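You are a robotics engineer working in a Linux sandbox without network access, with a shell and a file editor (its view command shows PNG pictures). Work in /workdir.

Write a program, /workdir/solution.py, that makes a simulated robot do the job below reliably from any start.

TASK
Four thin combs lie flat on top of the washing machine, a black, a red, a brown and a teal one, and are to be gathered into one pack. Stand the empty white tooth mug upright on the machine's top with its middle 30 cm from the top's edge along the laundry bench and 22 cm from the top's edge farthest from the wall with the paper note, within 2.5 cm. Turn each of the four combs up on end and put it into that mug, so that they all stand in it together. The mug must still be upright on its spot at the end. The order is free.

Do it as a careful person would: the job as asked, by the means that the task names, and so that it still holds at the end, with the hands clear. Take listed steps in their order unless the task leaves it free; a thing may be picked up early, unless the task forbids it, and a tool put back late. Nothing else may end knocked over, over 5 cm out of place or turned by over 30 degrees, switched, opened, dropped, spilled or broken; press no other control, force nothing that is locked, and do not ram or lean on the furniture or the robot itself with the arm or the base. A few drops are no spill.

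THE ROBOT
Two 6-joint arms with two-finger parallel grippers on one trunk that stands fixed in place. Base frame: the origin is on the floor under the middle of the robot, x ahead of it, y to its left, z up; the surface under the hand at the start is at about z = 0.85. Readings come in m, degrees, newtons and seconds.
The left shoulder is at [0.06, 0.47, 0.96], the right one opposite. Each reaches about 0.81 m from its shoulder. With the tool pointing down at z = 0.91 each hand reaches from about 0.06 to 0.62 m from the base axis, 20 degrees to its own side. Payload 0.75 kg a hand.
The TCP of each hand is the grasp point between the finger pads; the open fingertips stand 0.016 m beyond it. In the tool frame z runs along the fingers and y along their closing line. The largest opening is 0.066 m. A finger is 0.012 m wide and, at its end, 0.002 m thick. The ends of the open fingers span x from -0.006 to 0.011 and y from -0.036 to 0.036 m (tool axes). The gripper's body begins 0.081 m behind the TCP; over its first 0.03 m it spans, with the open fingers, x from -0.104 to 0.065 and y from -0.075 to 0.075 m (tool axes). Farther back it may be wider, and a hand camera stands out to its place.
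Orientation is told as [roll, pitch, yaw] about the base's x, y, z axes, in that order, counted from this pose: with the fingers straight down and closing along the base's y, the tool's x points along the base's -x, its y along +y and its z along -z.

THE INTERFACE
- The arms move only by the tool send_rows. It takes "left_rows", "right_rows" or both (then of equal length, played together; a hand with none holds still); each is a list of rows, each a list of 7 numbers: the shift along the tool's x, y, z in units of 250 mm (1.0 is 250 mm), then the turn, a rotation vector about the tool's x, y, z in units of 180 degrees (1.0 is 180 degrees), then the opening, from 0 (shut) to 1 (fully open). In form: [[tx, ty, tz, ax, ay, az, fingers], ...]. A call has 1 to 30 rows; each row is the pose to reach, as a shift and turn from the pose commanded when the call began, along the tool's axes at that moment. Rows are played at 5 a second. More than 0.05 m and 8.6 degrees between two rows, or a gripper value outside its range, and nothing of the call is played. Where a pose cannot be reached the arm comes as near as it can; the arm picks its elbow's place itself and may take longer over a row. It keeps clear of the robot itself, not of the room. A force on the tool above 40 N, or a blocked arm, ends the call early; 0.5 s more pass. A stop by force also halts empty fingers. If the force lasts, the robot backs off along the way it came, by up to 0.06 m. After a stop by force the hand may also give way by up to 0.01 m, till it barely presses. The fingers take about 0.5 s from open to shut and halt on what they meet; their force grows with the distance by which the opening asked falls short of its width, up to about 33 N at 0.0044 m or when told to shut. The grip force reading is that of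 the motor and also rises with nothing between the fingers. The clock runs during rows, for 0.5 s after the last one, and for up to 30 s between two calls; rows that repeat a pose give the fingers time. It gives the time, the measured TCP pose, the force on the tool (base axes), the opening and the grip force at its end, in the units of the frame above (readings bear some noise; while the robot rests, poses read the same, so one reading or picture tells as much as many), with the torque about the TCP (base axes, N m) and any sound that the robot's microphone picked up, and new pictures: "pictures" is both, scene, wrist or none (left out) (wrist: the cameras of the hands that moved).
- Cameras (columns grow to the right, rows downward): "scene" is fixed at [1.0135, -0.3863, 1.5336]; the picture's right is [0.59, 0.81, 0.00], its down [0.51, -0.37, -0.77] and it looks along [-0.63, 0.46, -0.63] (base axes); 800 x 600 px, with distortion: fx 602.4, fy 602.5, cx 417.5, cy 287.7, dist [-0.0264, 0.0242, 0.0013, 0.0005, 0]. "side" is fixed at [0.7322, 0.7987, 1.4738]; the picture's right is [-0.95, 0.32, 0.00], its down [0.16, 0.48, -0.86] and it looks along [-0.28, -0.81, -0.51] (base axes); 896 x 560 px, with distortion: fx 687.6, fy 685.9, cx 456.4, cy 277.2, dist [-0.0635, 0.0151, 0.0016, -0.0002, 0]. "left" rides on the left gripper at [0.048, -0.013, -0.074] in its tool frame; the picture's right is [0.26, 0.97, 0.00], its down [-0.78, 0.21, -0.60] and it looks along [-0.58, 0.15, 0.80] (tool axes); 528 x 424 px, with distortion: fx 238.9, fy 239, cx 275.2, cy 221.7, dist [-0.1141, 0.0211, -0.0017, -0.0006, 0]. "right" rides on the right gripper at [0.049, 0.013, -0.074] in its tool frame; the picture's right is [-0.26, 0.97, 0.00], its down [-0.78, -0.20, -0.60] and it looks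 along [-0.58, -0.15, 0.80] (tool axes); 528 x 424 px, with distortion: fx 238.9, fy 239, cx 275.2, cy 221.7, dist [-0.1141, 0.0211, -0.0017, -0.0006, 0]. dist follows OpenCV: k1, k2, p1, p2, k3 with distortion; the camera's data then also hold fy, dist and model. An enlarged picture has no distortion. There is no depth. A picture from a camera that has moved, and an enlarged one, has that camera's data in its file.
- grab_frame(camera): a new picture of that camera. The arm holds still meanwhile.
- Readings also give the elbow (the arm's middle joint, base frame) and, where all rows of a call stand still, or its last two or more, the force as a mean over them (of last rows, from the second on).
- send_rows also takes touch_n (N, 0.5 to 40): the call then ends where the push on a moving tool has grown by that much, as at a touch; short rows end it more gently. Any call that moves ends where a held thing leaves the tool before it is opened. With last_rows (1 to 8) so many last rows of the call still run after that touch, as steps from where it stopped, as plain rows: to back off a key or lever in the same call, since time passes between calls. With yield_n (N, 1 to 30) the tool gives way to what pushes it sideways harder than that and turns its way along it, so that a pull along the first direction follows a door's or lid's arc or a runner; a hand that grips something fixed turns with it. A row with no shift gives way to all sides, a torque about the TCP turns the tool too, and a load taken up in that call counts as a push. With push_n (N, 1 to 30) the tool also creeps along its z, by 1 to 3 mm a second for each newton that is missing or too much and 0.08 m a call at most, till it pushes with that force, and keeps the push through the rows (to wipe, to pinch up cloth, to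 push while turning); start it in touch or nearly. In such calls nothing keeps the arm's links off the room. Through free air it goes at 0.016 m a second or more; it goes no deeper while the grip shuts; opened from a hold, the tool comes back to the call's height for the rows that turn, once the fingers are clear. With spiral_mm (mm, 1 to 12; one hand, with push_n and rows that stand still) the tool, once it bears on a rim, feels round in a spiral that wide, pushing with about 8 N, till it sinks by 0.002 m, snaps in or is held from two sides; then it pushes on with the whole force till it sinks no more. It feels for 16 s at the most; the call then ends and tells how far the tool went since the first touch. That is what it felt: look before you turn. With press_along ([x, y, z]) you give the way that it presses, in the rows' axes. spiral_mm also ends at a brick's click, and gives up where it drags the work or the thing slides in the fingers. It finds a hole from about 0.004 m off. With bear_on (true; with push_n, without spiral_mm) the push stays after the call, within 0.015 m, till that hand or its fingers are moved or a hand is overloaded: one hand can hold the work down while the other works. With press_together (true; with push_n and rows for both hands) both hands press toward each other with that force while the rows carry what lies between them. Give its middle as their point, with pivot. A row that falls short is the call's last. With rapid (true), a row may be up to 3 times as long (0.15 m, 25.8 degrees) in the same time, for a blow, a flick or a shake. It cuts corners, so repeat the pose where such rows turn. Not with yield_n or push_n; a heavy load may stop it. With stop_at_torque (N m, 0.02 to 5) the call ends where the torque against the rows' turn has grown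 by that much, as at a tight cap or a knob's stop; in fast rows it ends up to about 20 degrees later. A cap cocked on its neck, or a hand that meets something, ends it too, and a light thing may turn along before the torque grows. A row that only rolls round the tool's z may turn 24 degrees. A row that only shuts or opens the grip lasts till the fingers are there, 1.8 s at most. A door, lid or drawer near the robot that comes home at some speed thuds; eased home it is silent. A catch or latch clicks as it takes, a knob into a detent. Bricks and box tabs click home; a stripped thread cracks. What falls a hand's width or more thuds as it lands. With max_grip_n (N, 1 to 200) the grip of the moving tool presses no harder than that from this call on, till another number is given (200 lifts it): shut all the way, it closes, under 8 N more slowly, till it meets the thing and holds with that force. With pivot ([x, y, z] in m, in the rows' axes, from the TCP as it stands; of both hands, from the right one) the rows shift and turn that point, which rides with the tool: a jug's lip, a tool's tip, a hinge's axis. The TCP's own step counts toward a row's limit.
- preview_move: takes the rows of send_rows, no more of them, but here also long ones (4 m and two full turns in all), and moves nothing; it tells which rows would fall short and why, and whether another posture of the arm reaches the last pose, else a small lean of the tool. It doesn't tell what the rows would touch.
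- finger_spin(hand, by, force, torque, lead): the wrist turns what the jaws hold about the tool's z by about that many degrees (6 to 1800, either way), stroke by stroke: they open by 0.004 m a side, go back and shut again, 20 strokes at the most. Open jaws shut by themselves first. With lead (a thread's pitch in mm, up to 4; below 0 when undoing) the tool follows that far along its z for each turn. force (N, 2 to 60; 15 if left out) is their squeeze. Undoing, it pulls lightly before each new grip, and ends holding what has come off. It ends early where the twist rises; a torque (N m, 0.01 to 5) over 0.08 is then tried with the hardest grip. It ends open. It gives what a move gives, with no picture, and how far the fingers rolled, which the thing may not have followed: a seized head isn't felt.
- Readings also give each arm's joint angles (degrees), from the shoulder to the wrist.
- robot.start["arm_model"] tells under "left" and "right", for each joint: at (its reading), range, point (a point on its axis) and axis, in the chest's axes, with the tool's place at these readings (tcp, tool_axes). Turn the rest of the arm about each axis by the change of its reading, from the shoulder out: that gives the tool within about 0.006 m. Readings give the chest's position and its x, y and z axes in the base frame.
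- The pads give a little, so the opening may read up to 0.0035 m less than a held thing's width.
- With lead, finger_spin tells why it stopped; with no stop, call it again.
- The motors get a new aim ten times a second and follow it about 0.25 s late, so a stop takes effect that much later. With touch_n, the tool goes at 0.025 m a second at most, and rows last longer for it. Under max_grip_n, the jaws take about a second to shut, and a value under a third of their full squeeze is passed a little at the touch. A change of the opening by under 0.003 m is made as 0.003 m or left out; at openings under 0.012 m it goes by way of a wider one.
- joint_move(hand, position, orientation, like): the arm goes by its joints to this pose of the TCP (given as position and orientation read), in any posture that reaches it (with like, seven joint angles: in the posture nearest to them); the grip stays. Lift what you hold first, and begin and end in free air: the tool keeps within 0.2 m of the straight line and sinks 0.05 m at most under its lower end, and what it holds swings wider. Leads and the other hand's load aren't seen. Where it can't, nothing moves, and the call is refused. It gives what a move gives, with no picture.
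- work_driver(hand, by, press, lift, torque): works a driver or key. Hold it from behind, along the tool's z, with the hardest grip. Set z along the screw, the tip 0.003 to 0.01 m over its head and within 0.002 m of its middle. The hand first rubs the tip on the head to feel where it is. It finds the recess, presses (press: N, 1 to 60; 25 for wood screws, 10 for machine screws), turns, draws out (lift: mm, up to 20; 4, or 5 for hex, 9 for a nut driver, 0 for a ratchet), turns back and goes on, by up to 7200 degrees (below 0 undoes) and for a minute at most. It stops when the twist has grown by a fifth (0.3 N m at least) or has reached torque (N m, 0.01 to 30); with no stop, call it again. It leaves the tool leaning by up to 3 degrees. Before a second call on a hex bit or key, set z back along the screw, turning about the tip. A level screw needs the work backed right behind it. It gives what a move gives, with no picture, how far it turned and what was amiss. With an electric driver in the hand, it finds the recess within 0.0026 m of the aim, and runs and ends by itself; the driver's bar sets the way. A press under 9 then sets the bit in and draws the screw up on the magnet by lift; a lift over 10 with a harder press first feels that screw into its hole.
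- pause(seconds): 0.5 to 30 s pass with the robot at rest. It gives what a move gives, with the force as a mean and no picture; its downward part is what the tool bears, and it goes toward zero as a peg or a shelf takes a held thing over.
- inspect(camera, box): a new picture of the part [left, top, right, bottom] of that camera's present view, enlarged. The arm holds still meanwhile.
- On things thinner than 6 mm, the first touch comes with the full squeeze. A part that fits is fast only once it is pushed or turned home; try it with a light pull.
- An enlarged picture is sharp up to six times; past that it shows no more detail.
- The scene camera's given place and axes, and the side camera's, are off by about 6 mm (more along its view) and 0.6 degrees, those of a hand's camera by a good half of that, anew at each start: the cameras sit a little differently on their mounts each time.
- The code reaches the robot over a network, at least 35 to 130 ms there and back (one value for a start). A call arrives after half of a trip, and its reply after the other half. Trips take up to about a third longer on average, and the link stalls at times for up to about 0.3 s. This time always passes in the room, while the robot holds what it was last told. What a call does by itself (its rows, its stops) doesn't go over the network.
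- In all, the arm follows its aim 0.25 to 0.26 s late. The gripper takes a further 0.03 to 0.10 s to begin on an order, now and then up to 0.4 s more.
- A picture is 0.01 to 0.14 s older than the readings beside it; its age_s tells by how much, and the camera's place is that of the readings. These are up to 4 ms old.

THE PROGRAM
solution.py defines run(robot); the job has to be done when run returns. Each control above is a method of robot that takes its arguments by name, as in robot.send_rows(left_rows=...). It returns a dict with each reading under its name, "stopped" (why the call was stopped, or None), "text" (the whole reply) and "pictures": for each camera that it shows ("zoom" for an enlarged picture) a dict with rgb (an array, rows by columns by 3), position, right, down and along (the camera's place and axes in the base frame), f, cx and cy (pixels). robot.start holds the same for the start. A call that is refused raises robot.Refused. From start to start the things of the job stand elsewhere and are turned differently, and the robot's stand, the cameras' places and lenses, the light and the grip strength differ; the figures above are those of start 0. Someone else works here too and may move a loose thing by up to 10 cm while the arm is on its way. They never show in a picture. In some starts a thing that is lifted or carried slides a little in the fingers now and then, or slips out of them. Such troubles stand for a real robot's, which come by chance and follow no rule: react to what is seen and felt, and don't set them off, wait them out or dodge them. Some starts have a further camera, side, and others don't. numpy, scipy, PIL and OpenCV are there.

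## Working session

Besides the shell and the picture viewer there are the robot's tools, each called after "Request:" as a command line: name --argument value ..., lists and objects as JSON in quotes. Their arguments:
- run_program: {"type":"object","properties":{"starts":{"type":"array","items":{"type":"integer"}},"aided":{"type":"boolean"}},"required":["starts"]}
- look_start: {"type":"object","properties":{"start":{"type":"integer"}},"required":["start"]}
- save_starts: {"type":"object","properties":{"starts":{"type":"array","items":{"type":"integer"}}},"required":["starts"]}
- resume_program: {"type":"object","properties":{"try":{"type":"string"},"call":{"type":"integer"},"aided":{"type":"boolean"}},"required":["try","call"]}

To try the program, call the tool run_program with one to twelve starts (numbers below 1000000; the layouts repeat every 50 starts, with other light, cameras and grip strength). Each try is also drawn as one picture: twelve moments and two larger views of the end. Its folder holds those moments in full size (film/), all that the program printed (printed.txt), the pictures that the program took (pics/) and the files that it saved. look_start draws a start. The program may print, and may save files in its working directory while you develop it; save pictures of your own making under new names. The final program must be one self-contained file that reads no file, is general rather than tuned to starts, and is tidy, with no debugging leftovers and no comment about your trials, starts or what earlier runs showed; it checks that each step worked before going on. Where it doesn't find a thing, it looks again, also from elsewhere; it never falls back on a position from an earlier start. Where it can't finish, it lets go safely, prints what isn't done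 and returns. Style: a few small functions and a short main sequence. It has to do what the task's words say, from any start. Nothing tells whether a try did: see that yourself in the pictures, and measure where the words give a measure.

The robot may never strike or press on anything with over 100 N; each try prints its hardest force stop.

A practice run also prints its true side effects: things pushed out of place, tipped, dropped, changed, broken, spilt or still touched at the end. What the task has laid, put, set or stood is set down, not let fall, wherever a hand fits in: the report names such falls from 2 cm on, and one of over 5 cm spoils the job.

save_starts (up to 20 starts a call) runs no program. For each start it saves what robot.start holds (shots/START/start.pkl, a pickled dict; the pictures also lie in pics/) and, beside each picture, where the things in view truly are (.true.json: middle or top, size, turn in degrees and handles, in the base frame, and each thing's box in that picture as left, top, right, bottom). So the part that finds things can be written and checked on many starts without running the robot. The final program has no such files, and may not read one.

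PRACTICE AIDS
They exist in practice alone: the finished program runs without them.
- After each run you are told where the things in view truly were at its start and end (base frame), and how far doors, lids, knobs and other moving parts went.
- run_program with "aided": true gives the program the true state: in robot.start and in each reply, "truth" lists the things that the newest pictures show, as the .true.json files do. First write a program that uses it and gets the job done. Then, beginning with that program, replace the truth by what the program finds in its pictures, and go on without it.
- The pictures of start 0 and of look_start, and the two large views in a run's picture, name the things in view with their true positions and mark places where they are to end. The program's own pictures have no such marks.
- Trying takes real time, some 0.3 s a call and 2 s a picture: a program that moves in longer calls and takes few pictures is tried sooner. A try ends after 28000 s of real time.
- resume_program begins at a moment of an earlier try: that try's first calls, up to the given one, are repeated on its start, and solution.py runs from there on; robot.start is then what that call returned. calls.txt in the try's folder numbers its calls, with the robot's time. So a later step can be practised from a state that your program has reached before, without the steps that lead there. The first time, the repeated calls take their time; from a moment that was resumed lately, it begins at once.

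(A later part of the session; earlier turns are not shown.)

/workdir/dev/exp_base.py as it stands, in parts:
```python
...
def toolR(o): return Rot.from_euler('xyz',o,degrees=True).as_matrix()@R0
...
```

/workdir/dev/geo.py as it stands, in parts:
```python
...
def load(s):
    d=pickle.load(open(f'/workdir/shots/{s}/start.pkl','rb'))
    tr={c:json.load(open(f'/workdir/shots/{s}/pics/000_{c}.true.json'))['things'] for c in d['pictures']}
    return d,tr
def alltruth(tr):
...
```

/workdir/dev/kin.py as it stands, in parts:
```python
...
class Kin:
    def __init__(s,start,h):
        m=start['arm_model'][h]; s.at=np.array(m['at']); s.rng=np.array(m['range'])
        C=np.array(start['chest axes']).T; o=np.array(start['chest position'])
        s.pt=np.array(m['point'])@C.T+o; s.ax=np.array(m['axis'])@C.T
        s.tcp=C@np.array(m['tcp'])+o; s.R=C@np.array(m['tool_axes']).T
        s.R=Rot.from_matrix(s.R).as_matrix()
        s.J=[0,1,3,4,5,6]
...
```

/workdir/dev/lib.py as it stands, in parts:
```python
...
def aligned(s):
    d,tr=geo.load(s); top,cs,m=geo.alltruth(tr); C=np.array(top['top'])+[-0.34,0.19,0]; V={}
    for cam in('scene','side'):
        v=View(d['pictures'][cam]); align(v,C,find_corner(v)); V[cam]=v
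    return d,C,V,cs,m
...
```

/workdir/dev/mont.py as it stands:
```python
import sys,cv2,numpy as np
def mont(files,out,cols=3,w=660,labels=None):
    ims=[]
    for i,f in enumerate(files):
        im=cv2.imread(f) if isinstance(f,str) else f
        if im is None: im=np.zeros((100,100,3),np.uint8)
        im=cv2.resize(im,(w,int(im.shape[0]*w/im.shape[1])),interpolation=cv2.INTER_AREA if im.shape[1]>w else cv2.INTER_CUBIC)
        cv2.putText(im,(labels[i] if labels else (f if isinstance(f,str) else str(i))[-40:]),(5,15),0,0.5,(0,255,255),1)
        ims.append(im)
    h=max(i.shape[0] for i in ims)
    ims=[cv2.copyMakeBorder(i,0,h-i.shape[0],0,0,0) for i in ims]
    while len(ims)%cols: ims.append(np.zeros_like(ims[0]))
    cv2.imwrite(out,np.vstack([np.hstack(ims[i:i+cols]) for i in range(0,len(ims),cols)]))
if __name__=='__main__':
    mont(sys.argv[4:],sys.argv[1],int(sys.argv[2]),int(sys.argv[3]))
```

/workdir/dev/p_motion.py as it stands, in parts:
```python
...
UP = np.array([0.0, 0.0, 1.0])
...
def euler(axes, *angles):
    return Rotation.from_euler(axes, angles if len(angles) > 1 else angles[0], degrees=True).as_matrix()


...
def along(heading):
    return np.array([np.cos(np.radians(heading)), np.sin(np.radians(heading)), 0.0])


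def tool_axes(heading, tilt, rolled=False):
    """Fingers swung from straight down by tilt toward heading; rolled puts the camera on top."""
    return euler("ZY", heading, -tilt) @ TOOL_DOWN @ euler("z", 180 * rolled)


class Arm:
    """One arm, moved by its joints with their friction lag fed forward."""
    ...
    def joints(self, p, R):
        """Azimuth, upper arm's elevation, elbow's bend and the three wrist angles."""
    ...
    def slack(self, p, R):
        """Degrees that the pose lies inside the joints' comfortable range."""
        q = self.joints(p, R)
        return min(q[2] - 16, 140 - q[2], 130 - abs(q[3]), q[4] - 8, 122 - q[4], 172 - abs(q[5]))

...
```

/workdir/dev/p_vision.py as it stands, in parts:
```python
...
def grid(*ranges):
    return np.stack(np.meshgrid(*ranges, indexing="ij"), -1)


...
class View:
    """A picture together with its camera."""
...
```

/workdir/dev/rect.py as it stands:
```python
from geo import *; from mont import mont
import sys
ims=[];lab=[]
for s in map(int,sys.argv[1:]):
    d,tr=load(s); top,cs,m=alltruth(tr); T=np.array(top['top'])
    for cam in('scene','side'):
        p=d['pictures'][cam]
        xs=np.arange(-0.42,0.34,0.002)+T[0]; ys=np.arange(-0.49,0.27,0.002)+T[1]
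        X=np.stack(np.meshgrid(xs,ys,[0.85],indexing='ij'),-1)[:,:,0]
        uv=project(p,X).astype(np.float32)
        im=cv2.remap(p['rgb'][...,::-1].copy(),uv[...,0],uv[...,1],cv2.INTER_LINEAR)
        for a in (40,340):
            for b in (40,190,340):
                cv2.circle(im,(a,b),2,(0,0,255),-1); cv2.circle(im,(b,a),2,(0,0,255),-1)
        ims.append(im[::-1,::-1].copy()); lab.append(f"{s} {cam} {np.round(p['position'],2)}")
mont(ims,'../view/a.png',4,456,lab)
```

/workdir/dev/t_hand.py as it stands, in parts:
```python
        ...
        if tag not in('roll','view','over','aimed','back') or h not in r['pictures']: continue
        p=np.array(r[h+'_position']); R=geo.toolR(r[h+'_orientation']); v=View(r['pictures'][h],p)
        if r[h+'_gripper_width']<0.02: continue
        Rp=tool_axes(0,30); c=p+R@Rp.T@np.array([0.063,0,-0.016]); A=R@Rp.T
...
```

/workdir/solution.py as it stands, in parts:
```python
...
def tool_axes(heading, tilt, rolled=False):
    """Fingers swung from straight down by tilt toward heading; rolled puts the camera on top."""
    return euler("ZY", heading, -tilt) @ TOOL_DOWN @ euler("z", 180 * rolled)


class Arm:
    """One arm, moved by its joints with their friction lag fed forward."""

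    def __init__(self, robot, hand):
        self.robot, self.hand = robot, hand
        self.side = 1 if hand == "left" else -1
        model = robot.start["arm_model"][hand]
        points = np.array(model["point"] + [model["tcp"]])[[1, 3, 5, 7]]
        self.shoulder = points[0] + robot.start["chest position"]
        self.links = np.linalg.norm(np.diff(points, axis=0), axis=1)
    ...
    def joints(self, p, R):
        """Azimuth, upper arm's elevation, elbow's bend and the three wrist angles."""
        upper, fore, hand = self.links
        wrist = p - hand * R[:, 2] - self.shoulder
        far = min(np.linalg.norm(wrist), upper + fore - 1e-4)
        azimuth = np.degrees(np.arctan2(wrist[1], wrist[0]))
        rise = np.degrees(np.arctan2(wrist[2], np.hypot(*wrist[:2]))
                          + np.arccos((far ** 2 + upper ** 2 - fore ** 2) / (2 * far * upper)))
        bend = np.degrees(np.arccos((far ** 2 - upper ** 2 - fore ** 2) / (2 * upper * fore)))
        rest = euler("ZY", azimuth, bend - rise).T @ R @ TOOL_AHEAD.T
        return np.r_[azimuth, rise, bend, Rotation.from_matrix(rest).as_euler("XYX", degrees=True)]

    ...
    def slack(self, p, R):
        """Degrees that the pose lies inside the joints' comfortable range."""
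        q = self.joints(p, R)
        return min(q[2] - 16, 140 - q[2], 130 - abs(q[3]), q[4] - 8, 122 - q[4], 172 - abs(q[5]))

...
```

View /workdir/view/a.png

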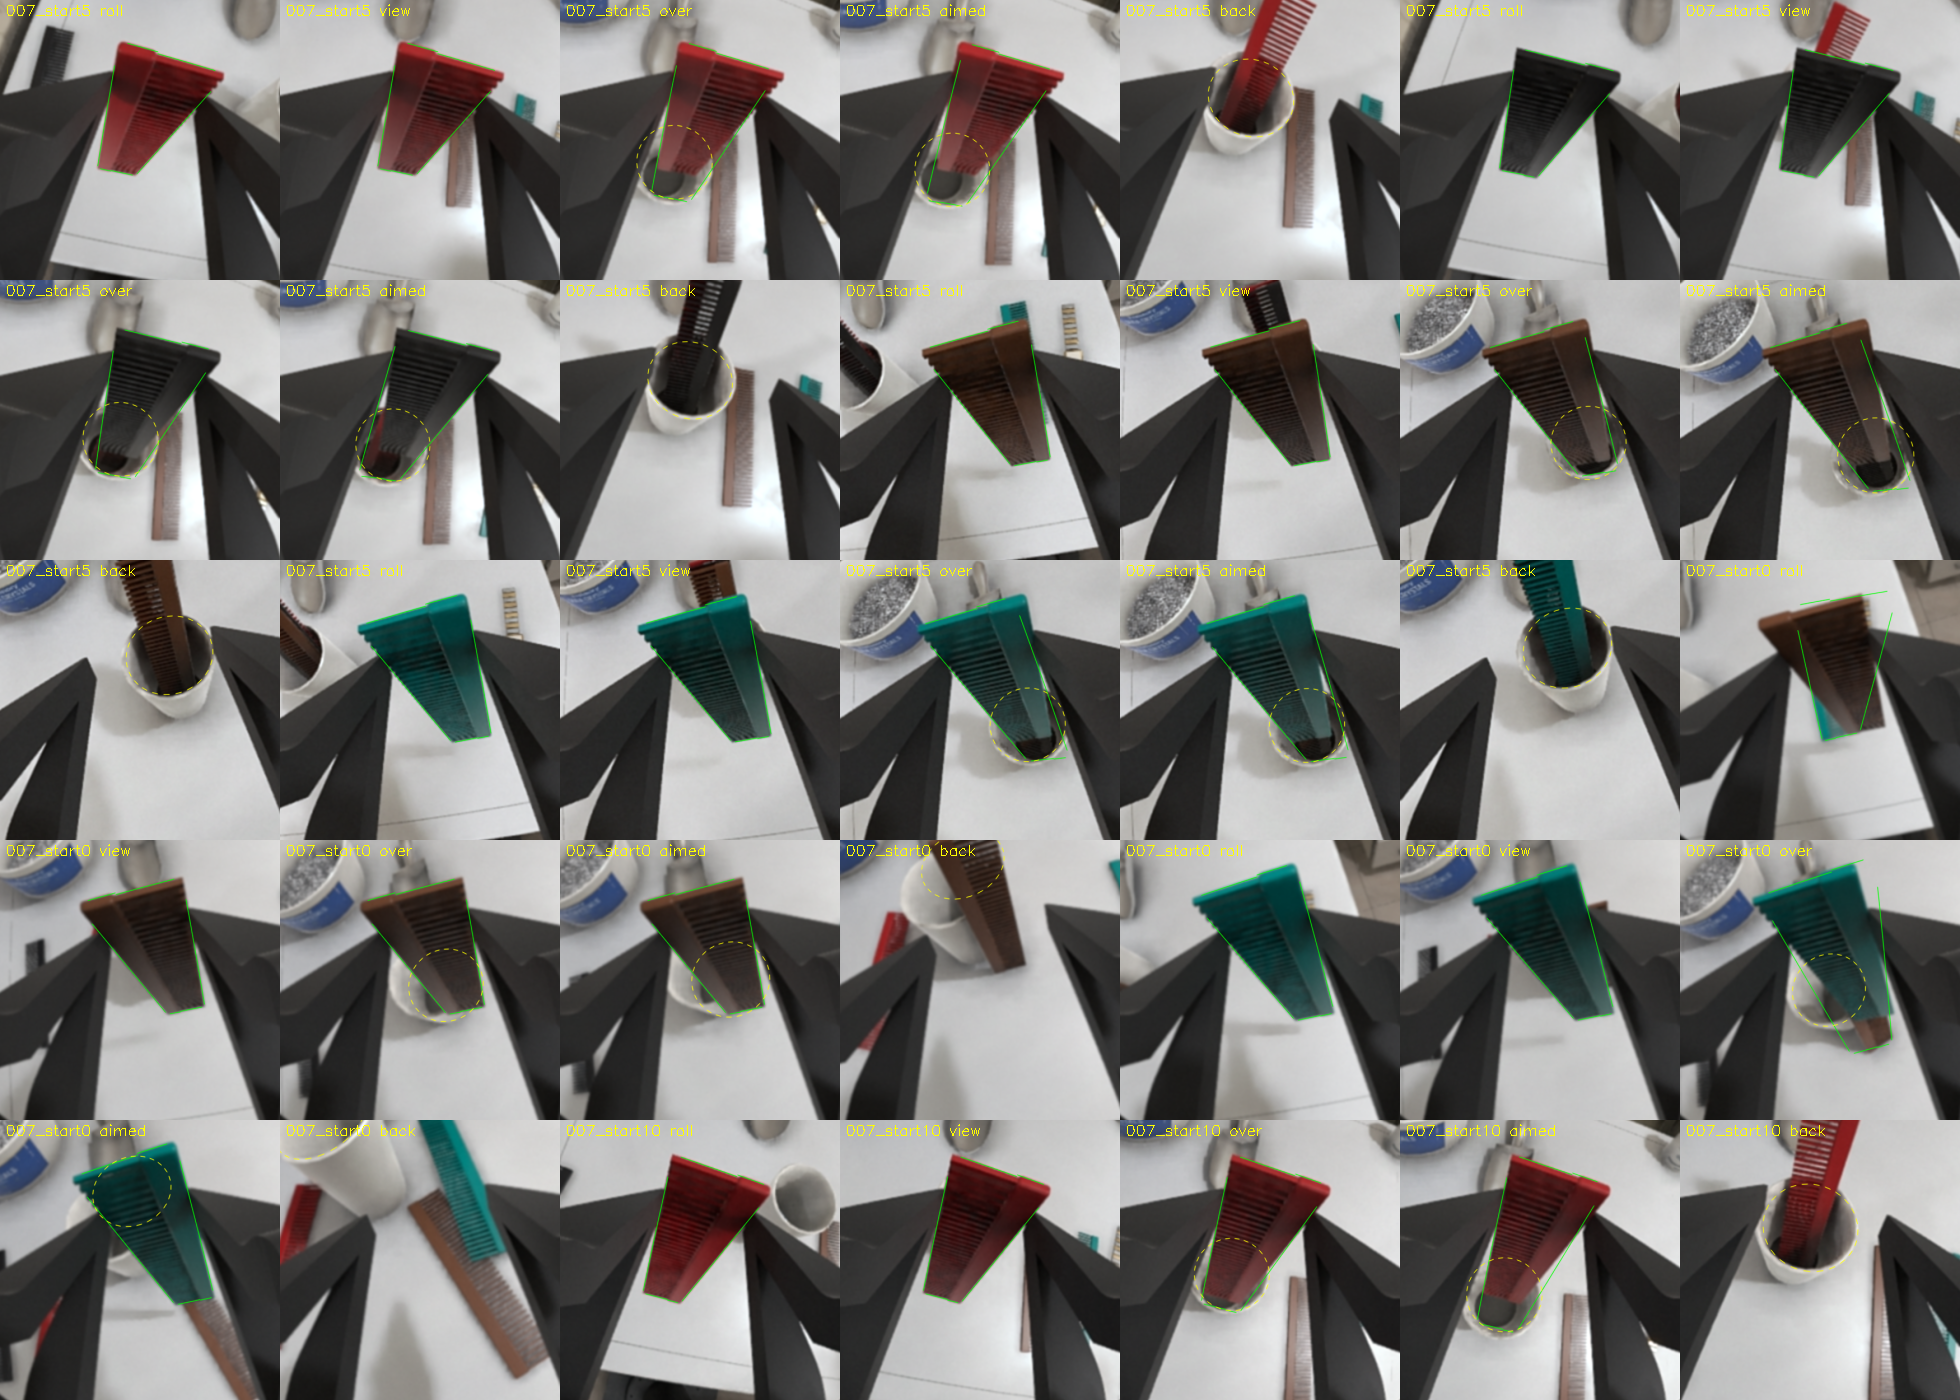

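```bash
cd /workdir; grep -n -E "^(down|width|low|lift)" runs/007_start10/printed.txt | cut -c1-200 | head -40; head -c 1200 runs/007_start10/calls.txt
```

```text
4:lift l t 10.2 [0.414 0.082 0.953] e [ -0.2   2.9 -10.5] [1.3 0.8 0.4] Fz -9.4 w 0.0046 sl 30 
11:low l t 20.1 [0.456 0.143 0.89 ] e [ 0.4 -0.9  0.6] [0.3 0.1 0.1] Fz 5.9 w 0.0496 sl 40 
12:down l t 21.5 [0.455 0.142 0.872] e [ 0.1 -1.2  3.4] [ 0.  -0.3 -0.2] Fz 13.1 w 0.05 sl 37 
13:width 0.033 None
14:lift l t 24.2 [0.456 0.144 0.912] e [-0.2  0.6  0.4] [0.3 0.  0. ] Fz -8.4 w 0.033 sl 43 
34:low l t 56.8 [0.328 0.33  0.888] e [-0.1  0.8 -0.4] [ 0.1 -0.2 -0. ] Fz 5.5 w 0.05 sl 5 
35:down l t 58.2 [0.327 0.328 0.868] e [-1.1 -0.8 -0.7] [ 0.2  0.2 -0.1] Fz 4.1 w 0.05 sl 4 
36:down l t 59.1 [0.327 0.327 0.867] e [-0.8 -2.   1.3] [-0.3  0.  -0.5] Fz 13.3 w 0.05 sl 4 
37:down l t 60.1 [0.328 0.326 0.867] e [ 0.1 -2.4  4.3] [-0.5 -0.6 -0.6] Fz 22.1 w 0.0494 sl 3 
38:width 0.0363 stopped in row 3 (left hand): the force on the tool passed its limit at 50 N (the readings are from after the stop); the commanded pose is now the measured one
39:lift l t 67.7 [0.33  0.331 0.906] e [-0.5 -0.9 -1. ] [ 0.2 -0.1 -0.2] Fz -9.8 w 0.0329 sl 7 
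60:low r t 104.2 [ 0.368 -0.069  0.888] e [ 0.7 -0.3 -0.6] [-0.2 -0.1 -0.2] Fz 5.6 w 0.05 sl 40 
61:down r t 105.6 [ 0.367 -0.07   0.869] e [-0.1 -1.   0.1] [-0.2 -0.2 -0.1] Fz 6.5 w 0.0499 sl 38 
62:down r t 106.5 [ 0.367 -0.069  0.869] e [-0.2 -0.2  2.9] [-0.3 -0.5  0.2] Fz 9.2 w 0.0494 sl 38 
63:width 0.0329 None
64:lift r t 109.3 [ 0.366 -0.066  0.898] e [ -1.1   0.3 -10.1] [-1.1 -0.  -0. ] Fz -8.9 w 0.0329 sl 43 
84:low r t 142.3 [ 0.383 -0.134  0.888] e [ 0.7 -0.5 -0.7] [-0.1 -0.1 -0.1] Fz 5.0 w 0.0499 sl 37 
85:down r t 143.7 [ 0.383 -0.134  0.869] e [ 0.6 -0.3  0.1] [-0.2 -0.1 -0.1] Fz 6.4 w 0.0499 sl 35 
86:down r t 144.7 [ 0.383 -0.134  0.868] e [0.7 0.1 2.6] [-0.1 -0.4 -0.1] Fz 11.9 w 0.0492 sl 34 
87:width 0.0328 None
88:lift r t 147.7 [ 0.384 -0.133  0.907] e [ 2.   0.2 -0.7] [-0.3  0.1  0.3] Fz -8.8 w 0.0328 sl 40 
1 3.2 s send_rows
2 5.6 s send_rows
3 7.3 s send_rows
4 8.7 s send_rows
5 10.2 s send_rows
6 11.8 s send_rows
7 13.1 s send_rows
8 14.5 s send_rows
9 16.0 s send_rows
10 17.6 s send_rows
11 19.0 s send_rows
12 20.1 s send_rows
13 21.5 s send_rows
14 22.9 s send_rows
15 24.2 s send_rows
16 26.5 s send_rows
17 31.1 s send_rows
18 32.8 s send_rows
19 34.6 s send_rows
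20 36.2 s send_rows
21 37.2 s send_rows
22 39.0 s send_rows
23 40.6 s send_rows
24 41.9 s send_rows
25 43.7 s send_rows
26 45.6 s send_rows
27 50.1 s send_rows
28 51.9 s send_rows
29 54.0 s send_rows
30 55.6 s send_rows
31 56.8 s send_rows
32 58.2 s send_rows
33 59.1 s send_rows
34 60.1 s send_rows
35 66.4 s send_rows
36 67.7 s send_rows
37 70.5 s send_rows
38 75.2 s send_rows
39 76.9 s send_rows
40 78.8 s send_rows
41 80.2 s send_rows
42 81.1 s send_rows
43 82.9 s send_rows
44 84.7 s send_rows
45 86.0 s send_rows
46 87.8 s send_rows
47 89.6 s send_rows
48 94.1 s send_rows
49 95.9 s send_rows
50 98.3 s send_rows
51 101.7 s send_rows
52 103.0 s send_rows
53 104.2 s send_rows
54 105.6 s send_rows
55 106.5 s send_rows
56 107.9 s send_rows
57 109.3 s send_rows
58 111.6 s send_rows
59 116.2 s send_rows
60 118.0 s send_rows
61 
```

```bash
cd /workdir/dev; cat > p_task.py <<'E'


# ---------------------------------------------------------------- planning

FINGERTIP = np.array([0.006, 0.0, 0.016])
PINCH_AT = 0.055
SAFE_Z = 1.07
HAND = np.vstack([grid(*box).reshape(-1, 3) for box in (
    ([0], [-0.028, 0.028], [0.016]),
    ([-0.015, 0.015], [-0.05, 0.05], [-0.03]),
    ([-0.035, 0.035], [-0.075, -0.035, 0, 0.035, 0.075], [-0.07, -0.11]),
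    ([-0.104, -0.07, 0.075], [-0.03, 0, 0.03], [-0.06, -0.12]),
    ([-0.035, 0.035], [-0.035, 0.035], [-0.15, -0.2]))])


def pinch_pose(middle, axes, tilt):
    """The pose with the fingertips down on both sides of a comb's near end."""
    R = axes @ tool_axes(0, tilt)
    return middle - axes @ [PINCH_AT, 0, COMB_HALF[2]] - R @ FINGERTIP, R


def upright_pose(arm, held, tip, heading, lean):
    """The pose that stands a held comb on this tip, its top leaning away as far as the arm reaches."""
    middle, axes = held
    while True:
        R = euler("ZY", heading, lean + 90) @ euler("x", 180) @ axes.T
        p = tip - R @ (middle + axes[:, 0] * COMB_HALF[0])
        if arm.joints(p, R)[2] > 22 or lean < -15:
            return p, R
        lean -= 1


def clearance(points, mug, pack, corner):
    """How far these points stay from the mug, the combs in it and the things along the wall."""
    gaps = [np.maximum(corner[0] + 0.35 - points[:, 0], points[:, 2] - 1.05)]
    for foot, top in [(mug, TOP_Z + MUG_HEIGHT)] + [(place, TOP_Z + 2 * COMB_HALF[0]) for place in pack]:
        gaps.append(np.maximum(np.linalg.norm((points - foot)[:, :2], axis=1) - MUG_RADIUS, points[:, 2] - top))
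    return np.min(gaps)
E
cat > t_plan.py <<'E'
from lib import *
class Rb: pass
def ease(arm,c,h,tilt,mug,pack,C):
    p,R=pinch_pose(c,euler('z',h),tilt)
    poses=[p,p-0.04*R[:,2],p-0.09*R[:,2],p+0.04*UP,np.r_[p[:2],SAFE_Z]]
    pts=np.vstack([q+HAND@R.T for q in poses])
    return min(arm.slack(q,R) for q in poses),clearance(pts,mug,pack,C)*1000,[round(arm.slack(q,R)) for q in poses]
for s in range(50):
    d,tr=geo.load(s); top,cs,m=geo.alltruth(tr); C=np.array(top['top'])+[-0.34,0.19,0]; G=C+[0.22,-0.3,0]
    rb=Rb(); rb.start=d; arms=[Arm(rb,'left'),Arm(rb,'right')]
    F=arms[int(G[1]<-0.01)]; v=G-F.shoulder; H=np.degrees(np.arctan2(v[1],v[0]))+15*F.side
    out=f'{s:2d} {G[:2]} '
    for c in cs:
        cc=np.array(c['centre']); out+='| '
        dm=np.linalg.norm((cc+np.linspace(-.083,.083,30)[:,None]*along(c['yaw'])-G)[:,:2],axis=1).min()
        out+='d%3.0f '%(dm*1000)
        for a in arms:
            o=[(min(e[0],e[1]/2,20)-abs(t-28)*0.3,t,h,e) for h in (c['yaw'],c['yaw']+180) for t in (15,20,25,30,35,40,45,50) for e in [ease(a,cc,h,t,G,[G+0.03*along(H)],C)]]
            b=max(o); out+=f"{a.hand[0].upper() if a is F else a.hand[0]}" +(f"{b[1]}/{b[3][0]:3.0f}/{b[3][1]:3.0f} " if min(b[3][:2])>0 else '   -       ')
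    print(out)
E
python3 t_plan.py
```

```text
 0 [0.48 0.05] | d170 L   -       r30/ 36/ 87 | d111 L   -       r30/ 34/ 51 | d120 L25/ 20/ 63 r   -       | d218 L25/ 23/112 r   -       
 1 [0.53 0.  ] | d173 L   -       r30/ 31/144 | d 78 L   -       r30/ 37/ 71 | d129 L40/ 22/ 57 r50/ 17/ 70 | d222 L30/ 27/137 r   -       
 2 [0.53 0.  ] | d168 L   -       r30/ 33/118 | d111 L   -       r30/ 36/ 64 | d142 L30/ 29/ 96 r   -       | d230 L30/ 35/125 r   -       
 3 [ 0.53 -0.05] | d176 l   -       R30/ 25/126 | d103 l   -       R30/ 33/ 91 | d 78 l25/ 26/ 73 R   -       | d213 l30/ 28/154 R   -       
 4 [0.58 0.05] | d165 L   -       r30/ 24/ 86 | d100 L   -       r40/ 23/ 60 | d144 L25/ 23/104 r   -       | d264 L25/ 21/123 r   -       
 5 [0.48 0.  ] | d173 L   -       r30/ 32/ 73 | d 85 L   -       r45/ 30/ 40 | d128 L30/ 26/ 93 r   -       | d257 L30/ 25/164 r   -       
 6 [0.53 0.  ] | d170 L   -       r30/ 30/ 95 | d108 L   -       r40/ 31/ 42 | d135 L30/ 24/ 85 r   -       | d242 L30/ 29/139 r   -       
 7 [ 0.53 -0.05] | d175 l   -       R30/ 24/ 77 | d100 l   -       R30/ 33/ 35 | d131 l30/ 26/ 62 R   -       | d225 l25/ 22/133 R   -       
 8 [0.53 0.  ] | d176 L   -       r30/ 32/153 | d105 L   -       r30/ 41/ 82 | d148 L30/ 34/104 r   -       | d239 L20/ 26/108 r   -       
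 9 [0.53 0.  ] | d170 L   -       r30/ 30/104 | d 88 L   -       r30/ 31/ 71 | d114 L30/ 23/ 55 r   -       | d225 L25/ 24/ 95 r   -       
10 [0.48 0.05] | d184 L   -       r30/ 34/111 | d106 L   -       r30/ 38/ 61 | d 95 L50/ 36/ 17 r   -       | d256 L15/ 15/184 r   -       
11 [0.58 0.  ] | d162 L   -       r30/ 24/ 95 | d110 L   -       r30/ 38/108 | d157 L30/ 33/138 r   -       | d272 L30/ 35/169 r   -       
12 [0.53 0.  ] | d199 L   -       r30/ 28/150 | d129 L   -       r30/ 35/ 90 | d158 L30/ 35/121 r   -       | d259 L20/ 23/185 r   -       
13 [0.48 0.05] | d223 L35/ 19/ 78 r25/ 21/212 | d101 L40/ 22/135 r30/ 36/114 | d106 L30/ 38/ 79 r   -       | d243 L15/ 14/195 r   -       
14 [0.48 0.05] | d203 L   -       r30/ 33/154 | d102 L   -       r30/ 27/ 86 | d104 L30/ 36/ 86 r   -       | d219 L30/ 31/104 r   -       
15 [ 0.58 -0.05] | d201 l   -       R30/ 22/152 | d135 l   -       R30/ 41/ 76 | d109 l30/ 20/116 R   -       | d240 l30/ 29/127 R   -       
16 [0.58 0.  ] | d171 L   -       r30/ 36/138 | d 87 L   -       r30/ 19/ 38 | d116 L30/ 24/118 r   -       | d147 L50/  3/ 14 r   -       
17 [ 0.53 -0.05] | d174 l   -       R30/ 25/149 | d107 l   -       R30/ 33/103 | d155 l30/ 39/134 R   -       | d140 l30/ 10/ 22 R   -       
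18 [0.53 0.05] | d207 L   -       r30/ 32/158 | d130 L   -       r30/ 31/151 | d103 L30/ 28/ 70 r   -       | d175 L20/ 21/154 r   -       
19 [0.53 0.  ] | d170 L   -       r30/ 30/110 | d100 L   -       r30/ 38/ 50 | d150 L30/ 32/ 94 r   -       | d139 L   -       r   -       
20 [ 0.48 -0.05] | d152 l   -       R30/ 28/ 90 | d101 l   -       R30/ 33/ 63 | d 84 l50/ 40/ 37 R   -       | d229 l25/ 22/173 R   -       
21 [0.53 0.  ] | d169 L   -       r30/ 26/104 | d100 L   -       r30/ 38/ 48 | d108 L25/ 23/ 86 r   -       | d150 L   -       r   -       
22 [0.53 0.  ] | d119 L   -       r30/ 37/ 69 | d 65 L   -       r30/ 35/ 50 | d 83 L30/ 30/ 71 r   -       | d280 L30/ 24/201 r   -       
23 [0.58 0.  ] | d180 L   -       r30/ 36/119 | d 81 L   -       r30/ 27/104 | d164 L30/ 31/ 87 r   -       | d231 L30/ 25/151 r   -       
24 [0.58 0.  ] | d137 L   -       r30/ 34/ 97 | d 67 L   -       r30/ 25/ 51 | d171 L30/ 28/130 r   -       | d275 L30/ 30/174 r   -       
25 [0.48 0.  ] | d219 L   -       r30/ 24/165 | d149 L   -       r30/ 34/107 | d 82 L30/ 36/ 45 r   -       | d229 L30/ 22/146 r   -       
26 [0.58 0.05] | d181 L   -       r30/ 37/133 | d 76 L   -       r50/ 22/ 38 | d 89 L45/ 33/ 30 r   -       | d184 L30/ 39/ 73 r   -       
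27 [0.53 0.  ] | d148 L   -       r30/ 23/116 | d119 L50/ 16/158 r30/ 36/118 | d119 L30/ 28/ 98 r   -       | d240 L30/ 37/149 r   -       
28 [0.53 0.  ] | d177 L   -       r30/ 26/109 | d 83 L   -       r30/ 31/ 39 | d108 L30/ 20/103 r   -       | d265 L30/ 29/137 r   -       
29 [ 0.48 -0.05] | d191 l   -       R25/ 22/141 | d140 l   -       R30/ 29/ 99 | d 86 l30/ 37/ 45 R   -       | d204 l30/ 28/ 64 R45/  8/ 71 
30 [ 0.58 -0.05] | d170 l   -       R30/ 26/105 | d100 l   -       R30/ 33/ 45 | d 99 l   -       R   -       | d220 l30/ 24/111 R   -       
31 [ 0.58 -0.05] | d116 l   -       R30/ 22/ 84 | d 65 l   -       R30/ 37/ 50 | d 94 l30/ 21/ 57 R   -       | d265 l30/ 26/202 R   -       
32 [0.48 0.  ] | d159 L   -       r30/ 30/ 90 | d 96 L   -       r30/ 38/110 | d108 L50/ 17/ 21 r50/ 17/ 21 | d250 L30/ 27/156 r   -       
33 [0.58 0.05] | d198 L   -       r30/ 27/123 | d129 L50/  7/136 r30/ 25/102 | d 87 L30/ 27/ 78 r   -       | d223 L30/ 22/105 r   -       
34 [0.58 0.  ] | d177 L   -       r30/ 31/156 | d112 L   -       r30/ 38/113 | d 94 L25/ 22/108 r   -       | d267 L30/ 41/162 r   -       
35 [0.58 0.05] | d175 L   -       r30/ 35/120 | d100 L   -       r40/ 23/ 62 | d128 L25/ 22/101 r   -       | d248 L25/ 19/154 r   -       
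36 [0.53 0.05] | d212 L   -       r30/ 31/162 | d100 L50/ 22/ 36 r   -       | d108 L30/ 32/ 75 r   -       | d192 L30/ 29/142 r   -       
37 [0.53 0.05] | d175 L   -       r30/ 37/151 | d 93 L45/ 19/100 r30/ 23/ 71 | d156 L30/ 28/137 r   -       | d240 L30/ 33/134 r   -       
38 [0.58 0.  ] | d177 L   -       r30/ 36/135 | d110 L   -       r30/ 38/109 | d143 L30/ 19/ 89 r50/ 14/113 | d205 L30/ 25/124 r   -       
39 [0.58 0.05] | d204 L   -       r30/ 28/159 | d132 L   -       r30/ 31/ 95 | d 73 L30/ 25/ 76 r   -       | d245 L25/ 21/177 r   -       
40 [ 0.53 -0.05] | d180 l   -       R30/ 23/103 | d111 l   -       R30/ 33/ 45 | d131 l30/ 31/ 73 R   -       | d223 l30/ 25/102 R   -       
41 [ 0.53 -0.05] | d141 l   -       R30/ 28/100 | d 91 l   -       R30/ 40/116 | d123 l30/ 25/ 66 R   -       | d230 l30/ 21/183 R   -       
42 [0.53 0.05] | d180 L   -       r30/ 39/136 | d 84 L50/ 14/120 r30/ 31/ 78 | d141 L30/ 28/103 r   -       | d216 L20/ 21/181 r   -       
43 [0.53 0.  ] | d186 L   -       r30/ 31/163 | d114 L   -       r30/ 37/127 | d149 L30/ 36/115 r   -       | d205 L20/ 24/151 r   -       
44 [0.48 0.  ] | d180 L   -       r30/ 27/113 | d113 L   -       r30/ 34/ 65 | d174 L25/ 19/ 65 r40/ 21/ 78 | d261 L30/ 20/187 r   -       
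45 [0.53 0.05] | d146 L   -       r40/ 24/ 41 | d 87 L   -       r40/ 29/ 39 | d154 L30/ 31/101 r   -       | d224 L25/ 22/ 91 r   -       
46 [0.53 0.  ] | d161 L   -       r30/ 27/ 85 | d 71 L   -       r30/ 38/ 51 | d118 L30/ 31/ 62 r   -       | d229 L30/ 23/ 82 r   -       
47 [0.48 0.05] | d173 L   -       r30/ 38/144 | d115 L45/ 25/ 93 r30/ 31/ 70 | d153 L30/ 23/129 r   -       | d218 L15/ 16/180 r   -       
48 [0.53 0.  ] | d209 L   -       r30/ 27/159 | d152 L   -       r30/ 39/ 86 | d 95 L30/ 31/ 39 r   -       | d212 L30/ 24/107 r   -       
49 [0.58 0.  ] | d174 L   -       r30/ 30/149 | d107 L   -       r30/ 38/103 | d145 L30/ 33/ 93 r   -       | d198 L25/ 19/179 r   -       
```

```bash
cd /workdir/dev; python3 rect.py 16 19 21 30 32 10; python3 - <<'E'
from lib import *
for s in (16,17,19,21,30,32,10,26,36,20):
    d,tr=geo.load(s); top,cs,m=geo.alltruth(tr); C=np.array(top['top'])+[-0.34,0.19,0]
    print(s,C[:2],'mug',(m['centre']-C)[:2],[((c['centre']-C)[:2].round(3).tolist(),c['yaw']) for c in cs])
print({t['name']:(np.round(t.get('centre',t.get('top'))-C,3).tolist(),t['size']) for l in tr.values() for t in l if t['name']!='comb' and 'size' in t})
E
```

```text
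16 [0.36 0.3 ] mug [ 0.113 -0.3  ] [([0.097, -0.457], 174.0), ([0.165, -0.383], -4.0), ([0.111, -0.167], -14.0), ([0.273, -0.085], -83.0)]
17 [0.31 0.25] mug [ 0.092 -0.294] [([0.098, -0.47], 0.0), ([0.098, -0.4], 0.0), ([0.098, -0.15], 0.0), ([0.224, -0.078], 81.0)]
19 [0.31 0.3 ] mug [ 0.063 -0.294] [([0.169, -0.47], 0.0), ([0.169, -0.4], 0.0), ([0.169, -0.15], 0.0), ([0.303, -0.124], -77.0)]
21 [0.31 0.3 ] mug [ 0.136 -0.292] [([0.189, -0.472], 5.0), ([0.172, -0.4], 0.0), ([0.164, -0.16], -24.0), ([0.307, -0.114], -76.0)]
30 [0.36 0.25] mug [ 0.099 -0.301] [([0.179, -0.47], 0.0), ([0.179, -0.4], 0.0), ([0.228, -0.197], 13.0), ([0.155, -0.085], -152.0)]
32 [0.26 0.3 ] mug [ 0.112 -0.289] [([0.19, -0.46], 2.0), ([0.087, -0.389], 5.0), ([0.196, -0.184], 36.0), ([0.178, -0.053], -174.0)]
10 [0.26 0.35] mug [ 0.146 -0.297] [([0.185, -0.484], 180.0), ([0.17, -0.412], 6.0), ([0.258, -0.201], 5.0), ([0.13, -0.031], 171.0)]
26 [0.36 0.35] mug [ 0.097 -0.299] [([0.137, -0.478], -2.0), ([0.209, -0.377], -177.0), ([0.223, -0.209], -169.0), ([0.214, -0.109], -162.0)]
36 [0.31 0.35] mug [ 0.08  -0.342] [([0.14, -0.512], 0.0), ([0.212, -0.403], -19.0), ([0.14, -0.192], 0.0), ([0.121, -0.119], -173.0)]
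20 [0.26 0.25] mug [ 0.089 -0.29 ] [([0.18, -0.451], 179.0), ([0.149, -0.401], 0.0), ([0.229, -0.216], -2.0), ([0.158, -0.053], -13.0)]
{'tooth mug': ([0.089, -0.29, 0.049], [0.074, 0.07, 0.098]), 'washing machine top': ([0.34, -0.19, 0.0], [0.32, 0.44]), 'wristwatch': ([0.197, -0.537, 0.005], [0.104, 0.022, 0.01])}
```

View /workdir/view/a.png

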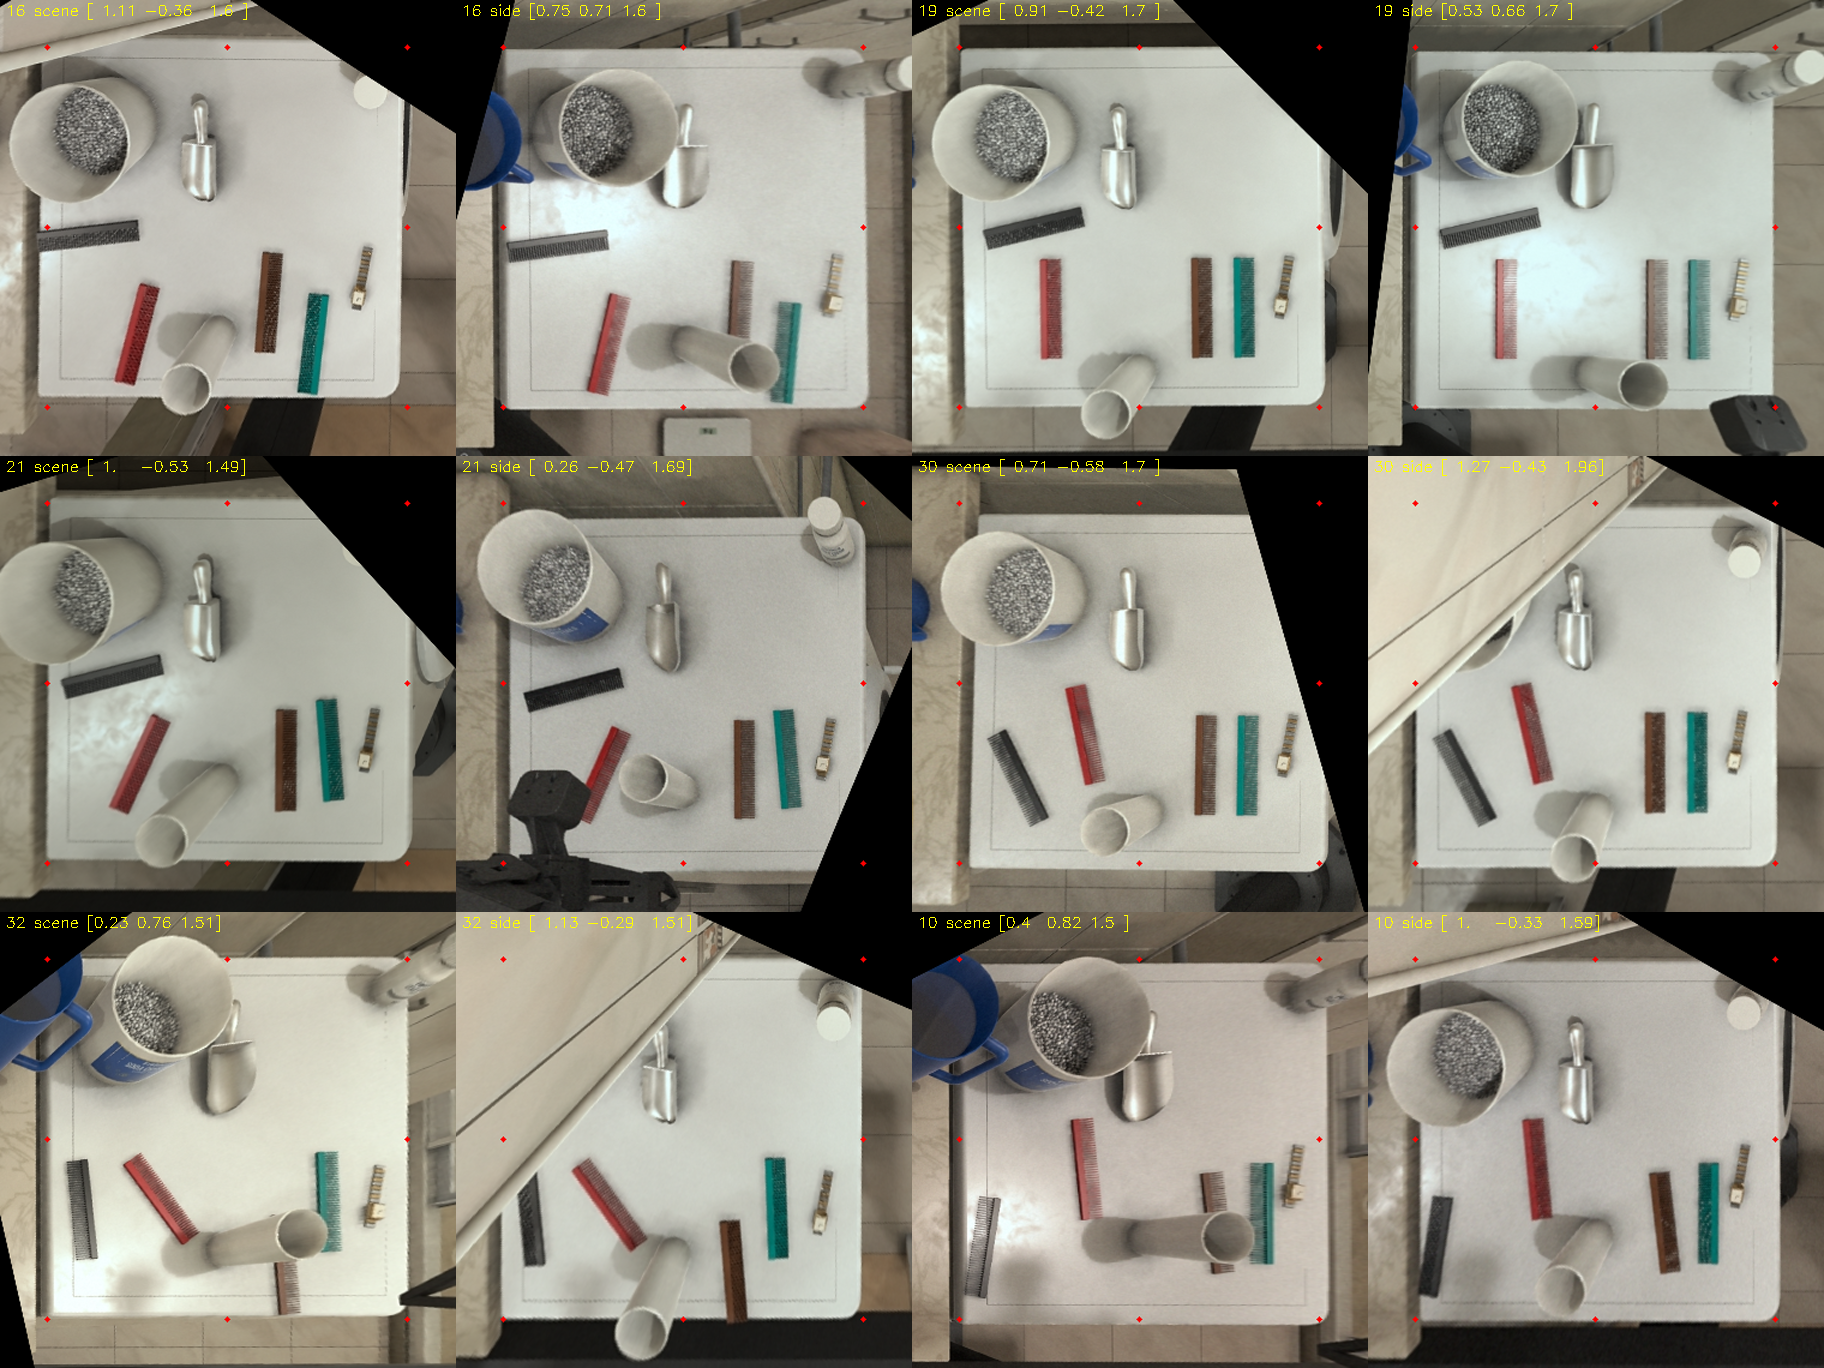

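```bash
cd /workdir/dev; cat > p_motion.py <<'E'
"""Stand the tooth mug on its spot on the washing machine and put the four combs into it."""
import cv2
import numpy as np
from scipy.optimize import least_squares
from scipy.spatial.transform import Rotation

UP = np.array([0.0, 0.0, 1.0])
TOOL_DOWN = np.diag([-1.0, 1.0, -1.0])
TOOL_AHEAD = np.array([[0.0, 0.0, 1.0], [0.0, 1.0, 0.0], [-1.0, 0.0, 0.0]])
MAX_OPENING = 0.066


class Setback(Exception):
    """A step did not work; the job goes on from a fresh look."""


def turned(rotvec):
    return cv2.Rodrigues(np.asarray(rotvec, float))[0]


def euler(axes, *angles):
    """Turns in degrees about the named axes, each carried along by the ones before."""
    matrix = np.eye(3)
    for axis, angle in zip(axes, angles):
        matrix = matrix @ turned(np.eye(3)["xyz".index(axis)] * np.radians(angle))
    return matrix


def rotvec(matrix):
    return Rotation.from_matrix(matrix).as_rotvec()


def along(heading):
    return euler("z", heading)[:, 0]


def bearing(vector):
    return np.degrees(np.arctan2(vector[1], vector[0]))


def gap(a, b):
    """Distance seen from above."""
    return np.linalg.norm((a - b)[..., :2], axis=-1)


def tool_axes(heading, tilt, rolled=False):
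    """Fingers swung from straight down by tilt toward heading; rolled puts the camera on top."""
    return euler("zy", heading, -tilt) @ TOOL_DOWN @ euler("z", 180 * rolled)


# ---------------------------------------------------------------- moving

class Arm:
    """One arm, moved by its joints with their friction lag fed forward."""

    def __init__(self, robot, hand):
        self.robot, self.hand = robot, hand
        self.side = 1 if hand == "left" else -1
        model = robot.start["arm_model"][hand]
        points = np.array(model["point"] + [model["tcp"]])[[1, 3, 5, 7]]
        self.shoulder = points[0] + robot.start["chest position"]
        self.links = np.linalg.norm(np.diff(points, axis=0), axis=1)
        self.lag = np.outer([-1, 1], [0.1, 0.7, 0.7, 0.6, 0.4, 0.5])
        self.opening = MAX_OPENING
        self.read(robot.start)
        self.command = self.p, self.R

    def read(self, reply):
        self.p = np.array(reply[self.hand + "_position"])
        self.R = euler("zyx", *reply[self.hand + "_orientation"][::-1]) @ TOOL_DOWN
        self.width = reply[self.hand + "_gripper_width"]
        self.q = self.joints(self.p, self.R)

    def joints(self, p, R):
        """Azimuth, upper arm's elevation, elbow's bend and the three wrist angles."""
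        upper, fore, hand = self.links
        wrist = p - hand * R[:, 2] - self.shoulder
        far = min(np.linalg.norm(wrist), upper + fore - 1e-4)
        rise = np.degrees(np.arctan2(wrist[2], np.hypot(*wrist[:2]))
                          + np.arccos((far ** 2 + upper ** 2 - fore ** 2) / (2 * far * upper)))
        bend = np.degrees(np.arccos((far ** 2 - upper ** 2 - fore ** 2) / (2 * upper * fore)))
        rest = euler("zy", bearing(wrist), bend - rise).T @ R @ TOOL_AHEAD.T
        hand = np.arctan2(rest[1, 0], -rest[2, 0]), np.arccos(rest[0, 0]), np.arctan2(rest[0, 1], rest[0, 2])
        return np.r_[bearing(wrist), rise, bend, np.degrees(hand)]

    def pose(self, q):
        upper, fore = euler("zy", q[0], -q[1]), euler("zy", q[0], q[2] - q[1])
        R = fore @ euler("xyx", *q[3:]) @ TOOL_AHEAD
        return self.shoulder + np.c_[upper[:, 0], fore[:, 0], R[:, 2]] @ self.links, R

    def slack(self, p, R):
        """Degrees that the pose lies inside the joints' comfortable range."""
        q = self.joints(p, R)
        return min(q[2] - 16, 140 - q[2], 130 - abs(q[3]), q[4] - 8, 122 - q[4], 172 - abs(q[5]))

    def above(self, p, R, height):
        """The place at this height over p, or as near to it as the arm comfortably gets."""
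        outward = along(bearing(p - R[:, 2] * self.links[2] - self.shoulder))
        places = [np.r_[p[:2], height] + shift * outward for shift in sorted(np.arange(-0.14, 0.1, 0.02), key=abs)]
        return max(places, key=lambda place: min(self.slack(place, R), 8))

    def play(self, poses, opening):
        p0, R0 = self.command
        rows = [[*map(float, R0.T @ (p - p0) / 0.25), *map(float, rotvec(R0.T @ R) / np.pi),
                 float(opening / MAX_OPENING)] for p, R in poses]
        reply = self.robot.send_rows(**{self.hand + "_rows": rows}, pictures="none")
        self.read(reply)
        self.opening, self.command = opening, poses[-1]
        astray = (np.linalg.norm(self.p - self.command[0]) > 0.04
                  or np.linalg.norm(rotvec(self.R.T @ self.command[1])) > 0.12)
        if reply["stopped"] or astray:
            self.command = self.p, self.R
            raise Setback(f"the {self.hand} arm did not get there: {reply['stopped'] or 'it fell short'}")

    def move(self, p, R, step=0.03, opening=None, free=True):
        """Go to a pose in rows of this step. With free, nothing is met on the way."""
        start, goal = self.q, self.joints(p, R)
        way = (goal > start).astype(int)
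        lag = np.where(abs(goal - start) > 0.04, self.lag[way, range(6)], self.joints(*self.command) - start)
        fine = [self.pose(start + lag + t * (goal - start)) for t in np.linspace(0, 1, 9)]
        count = max(max(np.linalg.norm(b[0] - a[0]) / step, np.linalg.norm(rotvec(a[1].T @ b[1])) / 0.13)
                    for a, b in zip(fine, fine[1:]))
        poses = [self.pose(start + lag + t * (goal - start)) for t in np.linspace(0, 1, int(8 * count) + 2)]
        for first in range(0, len(poses), 30):
            self.play(poses[first:first + 30], self.opening if opening is None else opening)
        if free:
            for j in np.flatnonzero((self.q - start) * (2 * way - 1) > 0.15):
                self.lag[way[j], j] = goal[j] + lag[j] - self.q[j]

    def settle(self, p, R, step=0.015, within=0.002):
        """Go to a pose, and make up for what is missing of it."""
        for _ in range(3):
            self.move(p, R, step)
            if np.linalg.norm(self.p - p) < within:
                return

    def touch_down(self, p, R, depth):
        """Sink from a little above p until the hand is held up, at most this far below p."""
        for z in np.arange(self.p[2] - 0.002, p[2] - depth, -0.002):
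            self.move(np.r_[p[:2], z], R, free=False)
            if self.p[2] - z > 0.0015:
                return

    def grip(self, opening):
        self.play([self.command] * 3, opening)

    def look(self, around):
        return View(self.robot.grab_frame(camera=self.hand)["pictures"][self.hand], around)
E
python3 - <<'E'
import sys; sys.path.insert(0,'/workdir/dev')
from lib import *
class Rb: pass
d,tr=geo.load(3); rb=Rb(); rb.start=d; A=Arm(rb,'left')
print(abs(A.R-geo.toolR(d['left_orientation'])).max())
rng=np.random.default_rng(0)
for i in range(5):
    q=np.array([-40,50,70,0,60,0])+rng.uniform(-1,1,6)*[30,20,40,120,50,170]; print(q-A.joints(*A.pose(q)))
t=time.time()
for i in range(1000): A.slack(A.p,A.R)
print(time.time()-t)
E
```

```text
1.1102230246251565e-16
[0. 0. 0. 0. 0. 0.]
[0. 0. 0. 0. 0. 0.]
[ 0. -0. -0.  0.  0.  0.]
[-0.  0. -0.  0. -0. -0.]
[ 0. -0.  0. -0. -0. -0.]
0.04170966148376465
```

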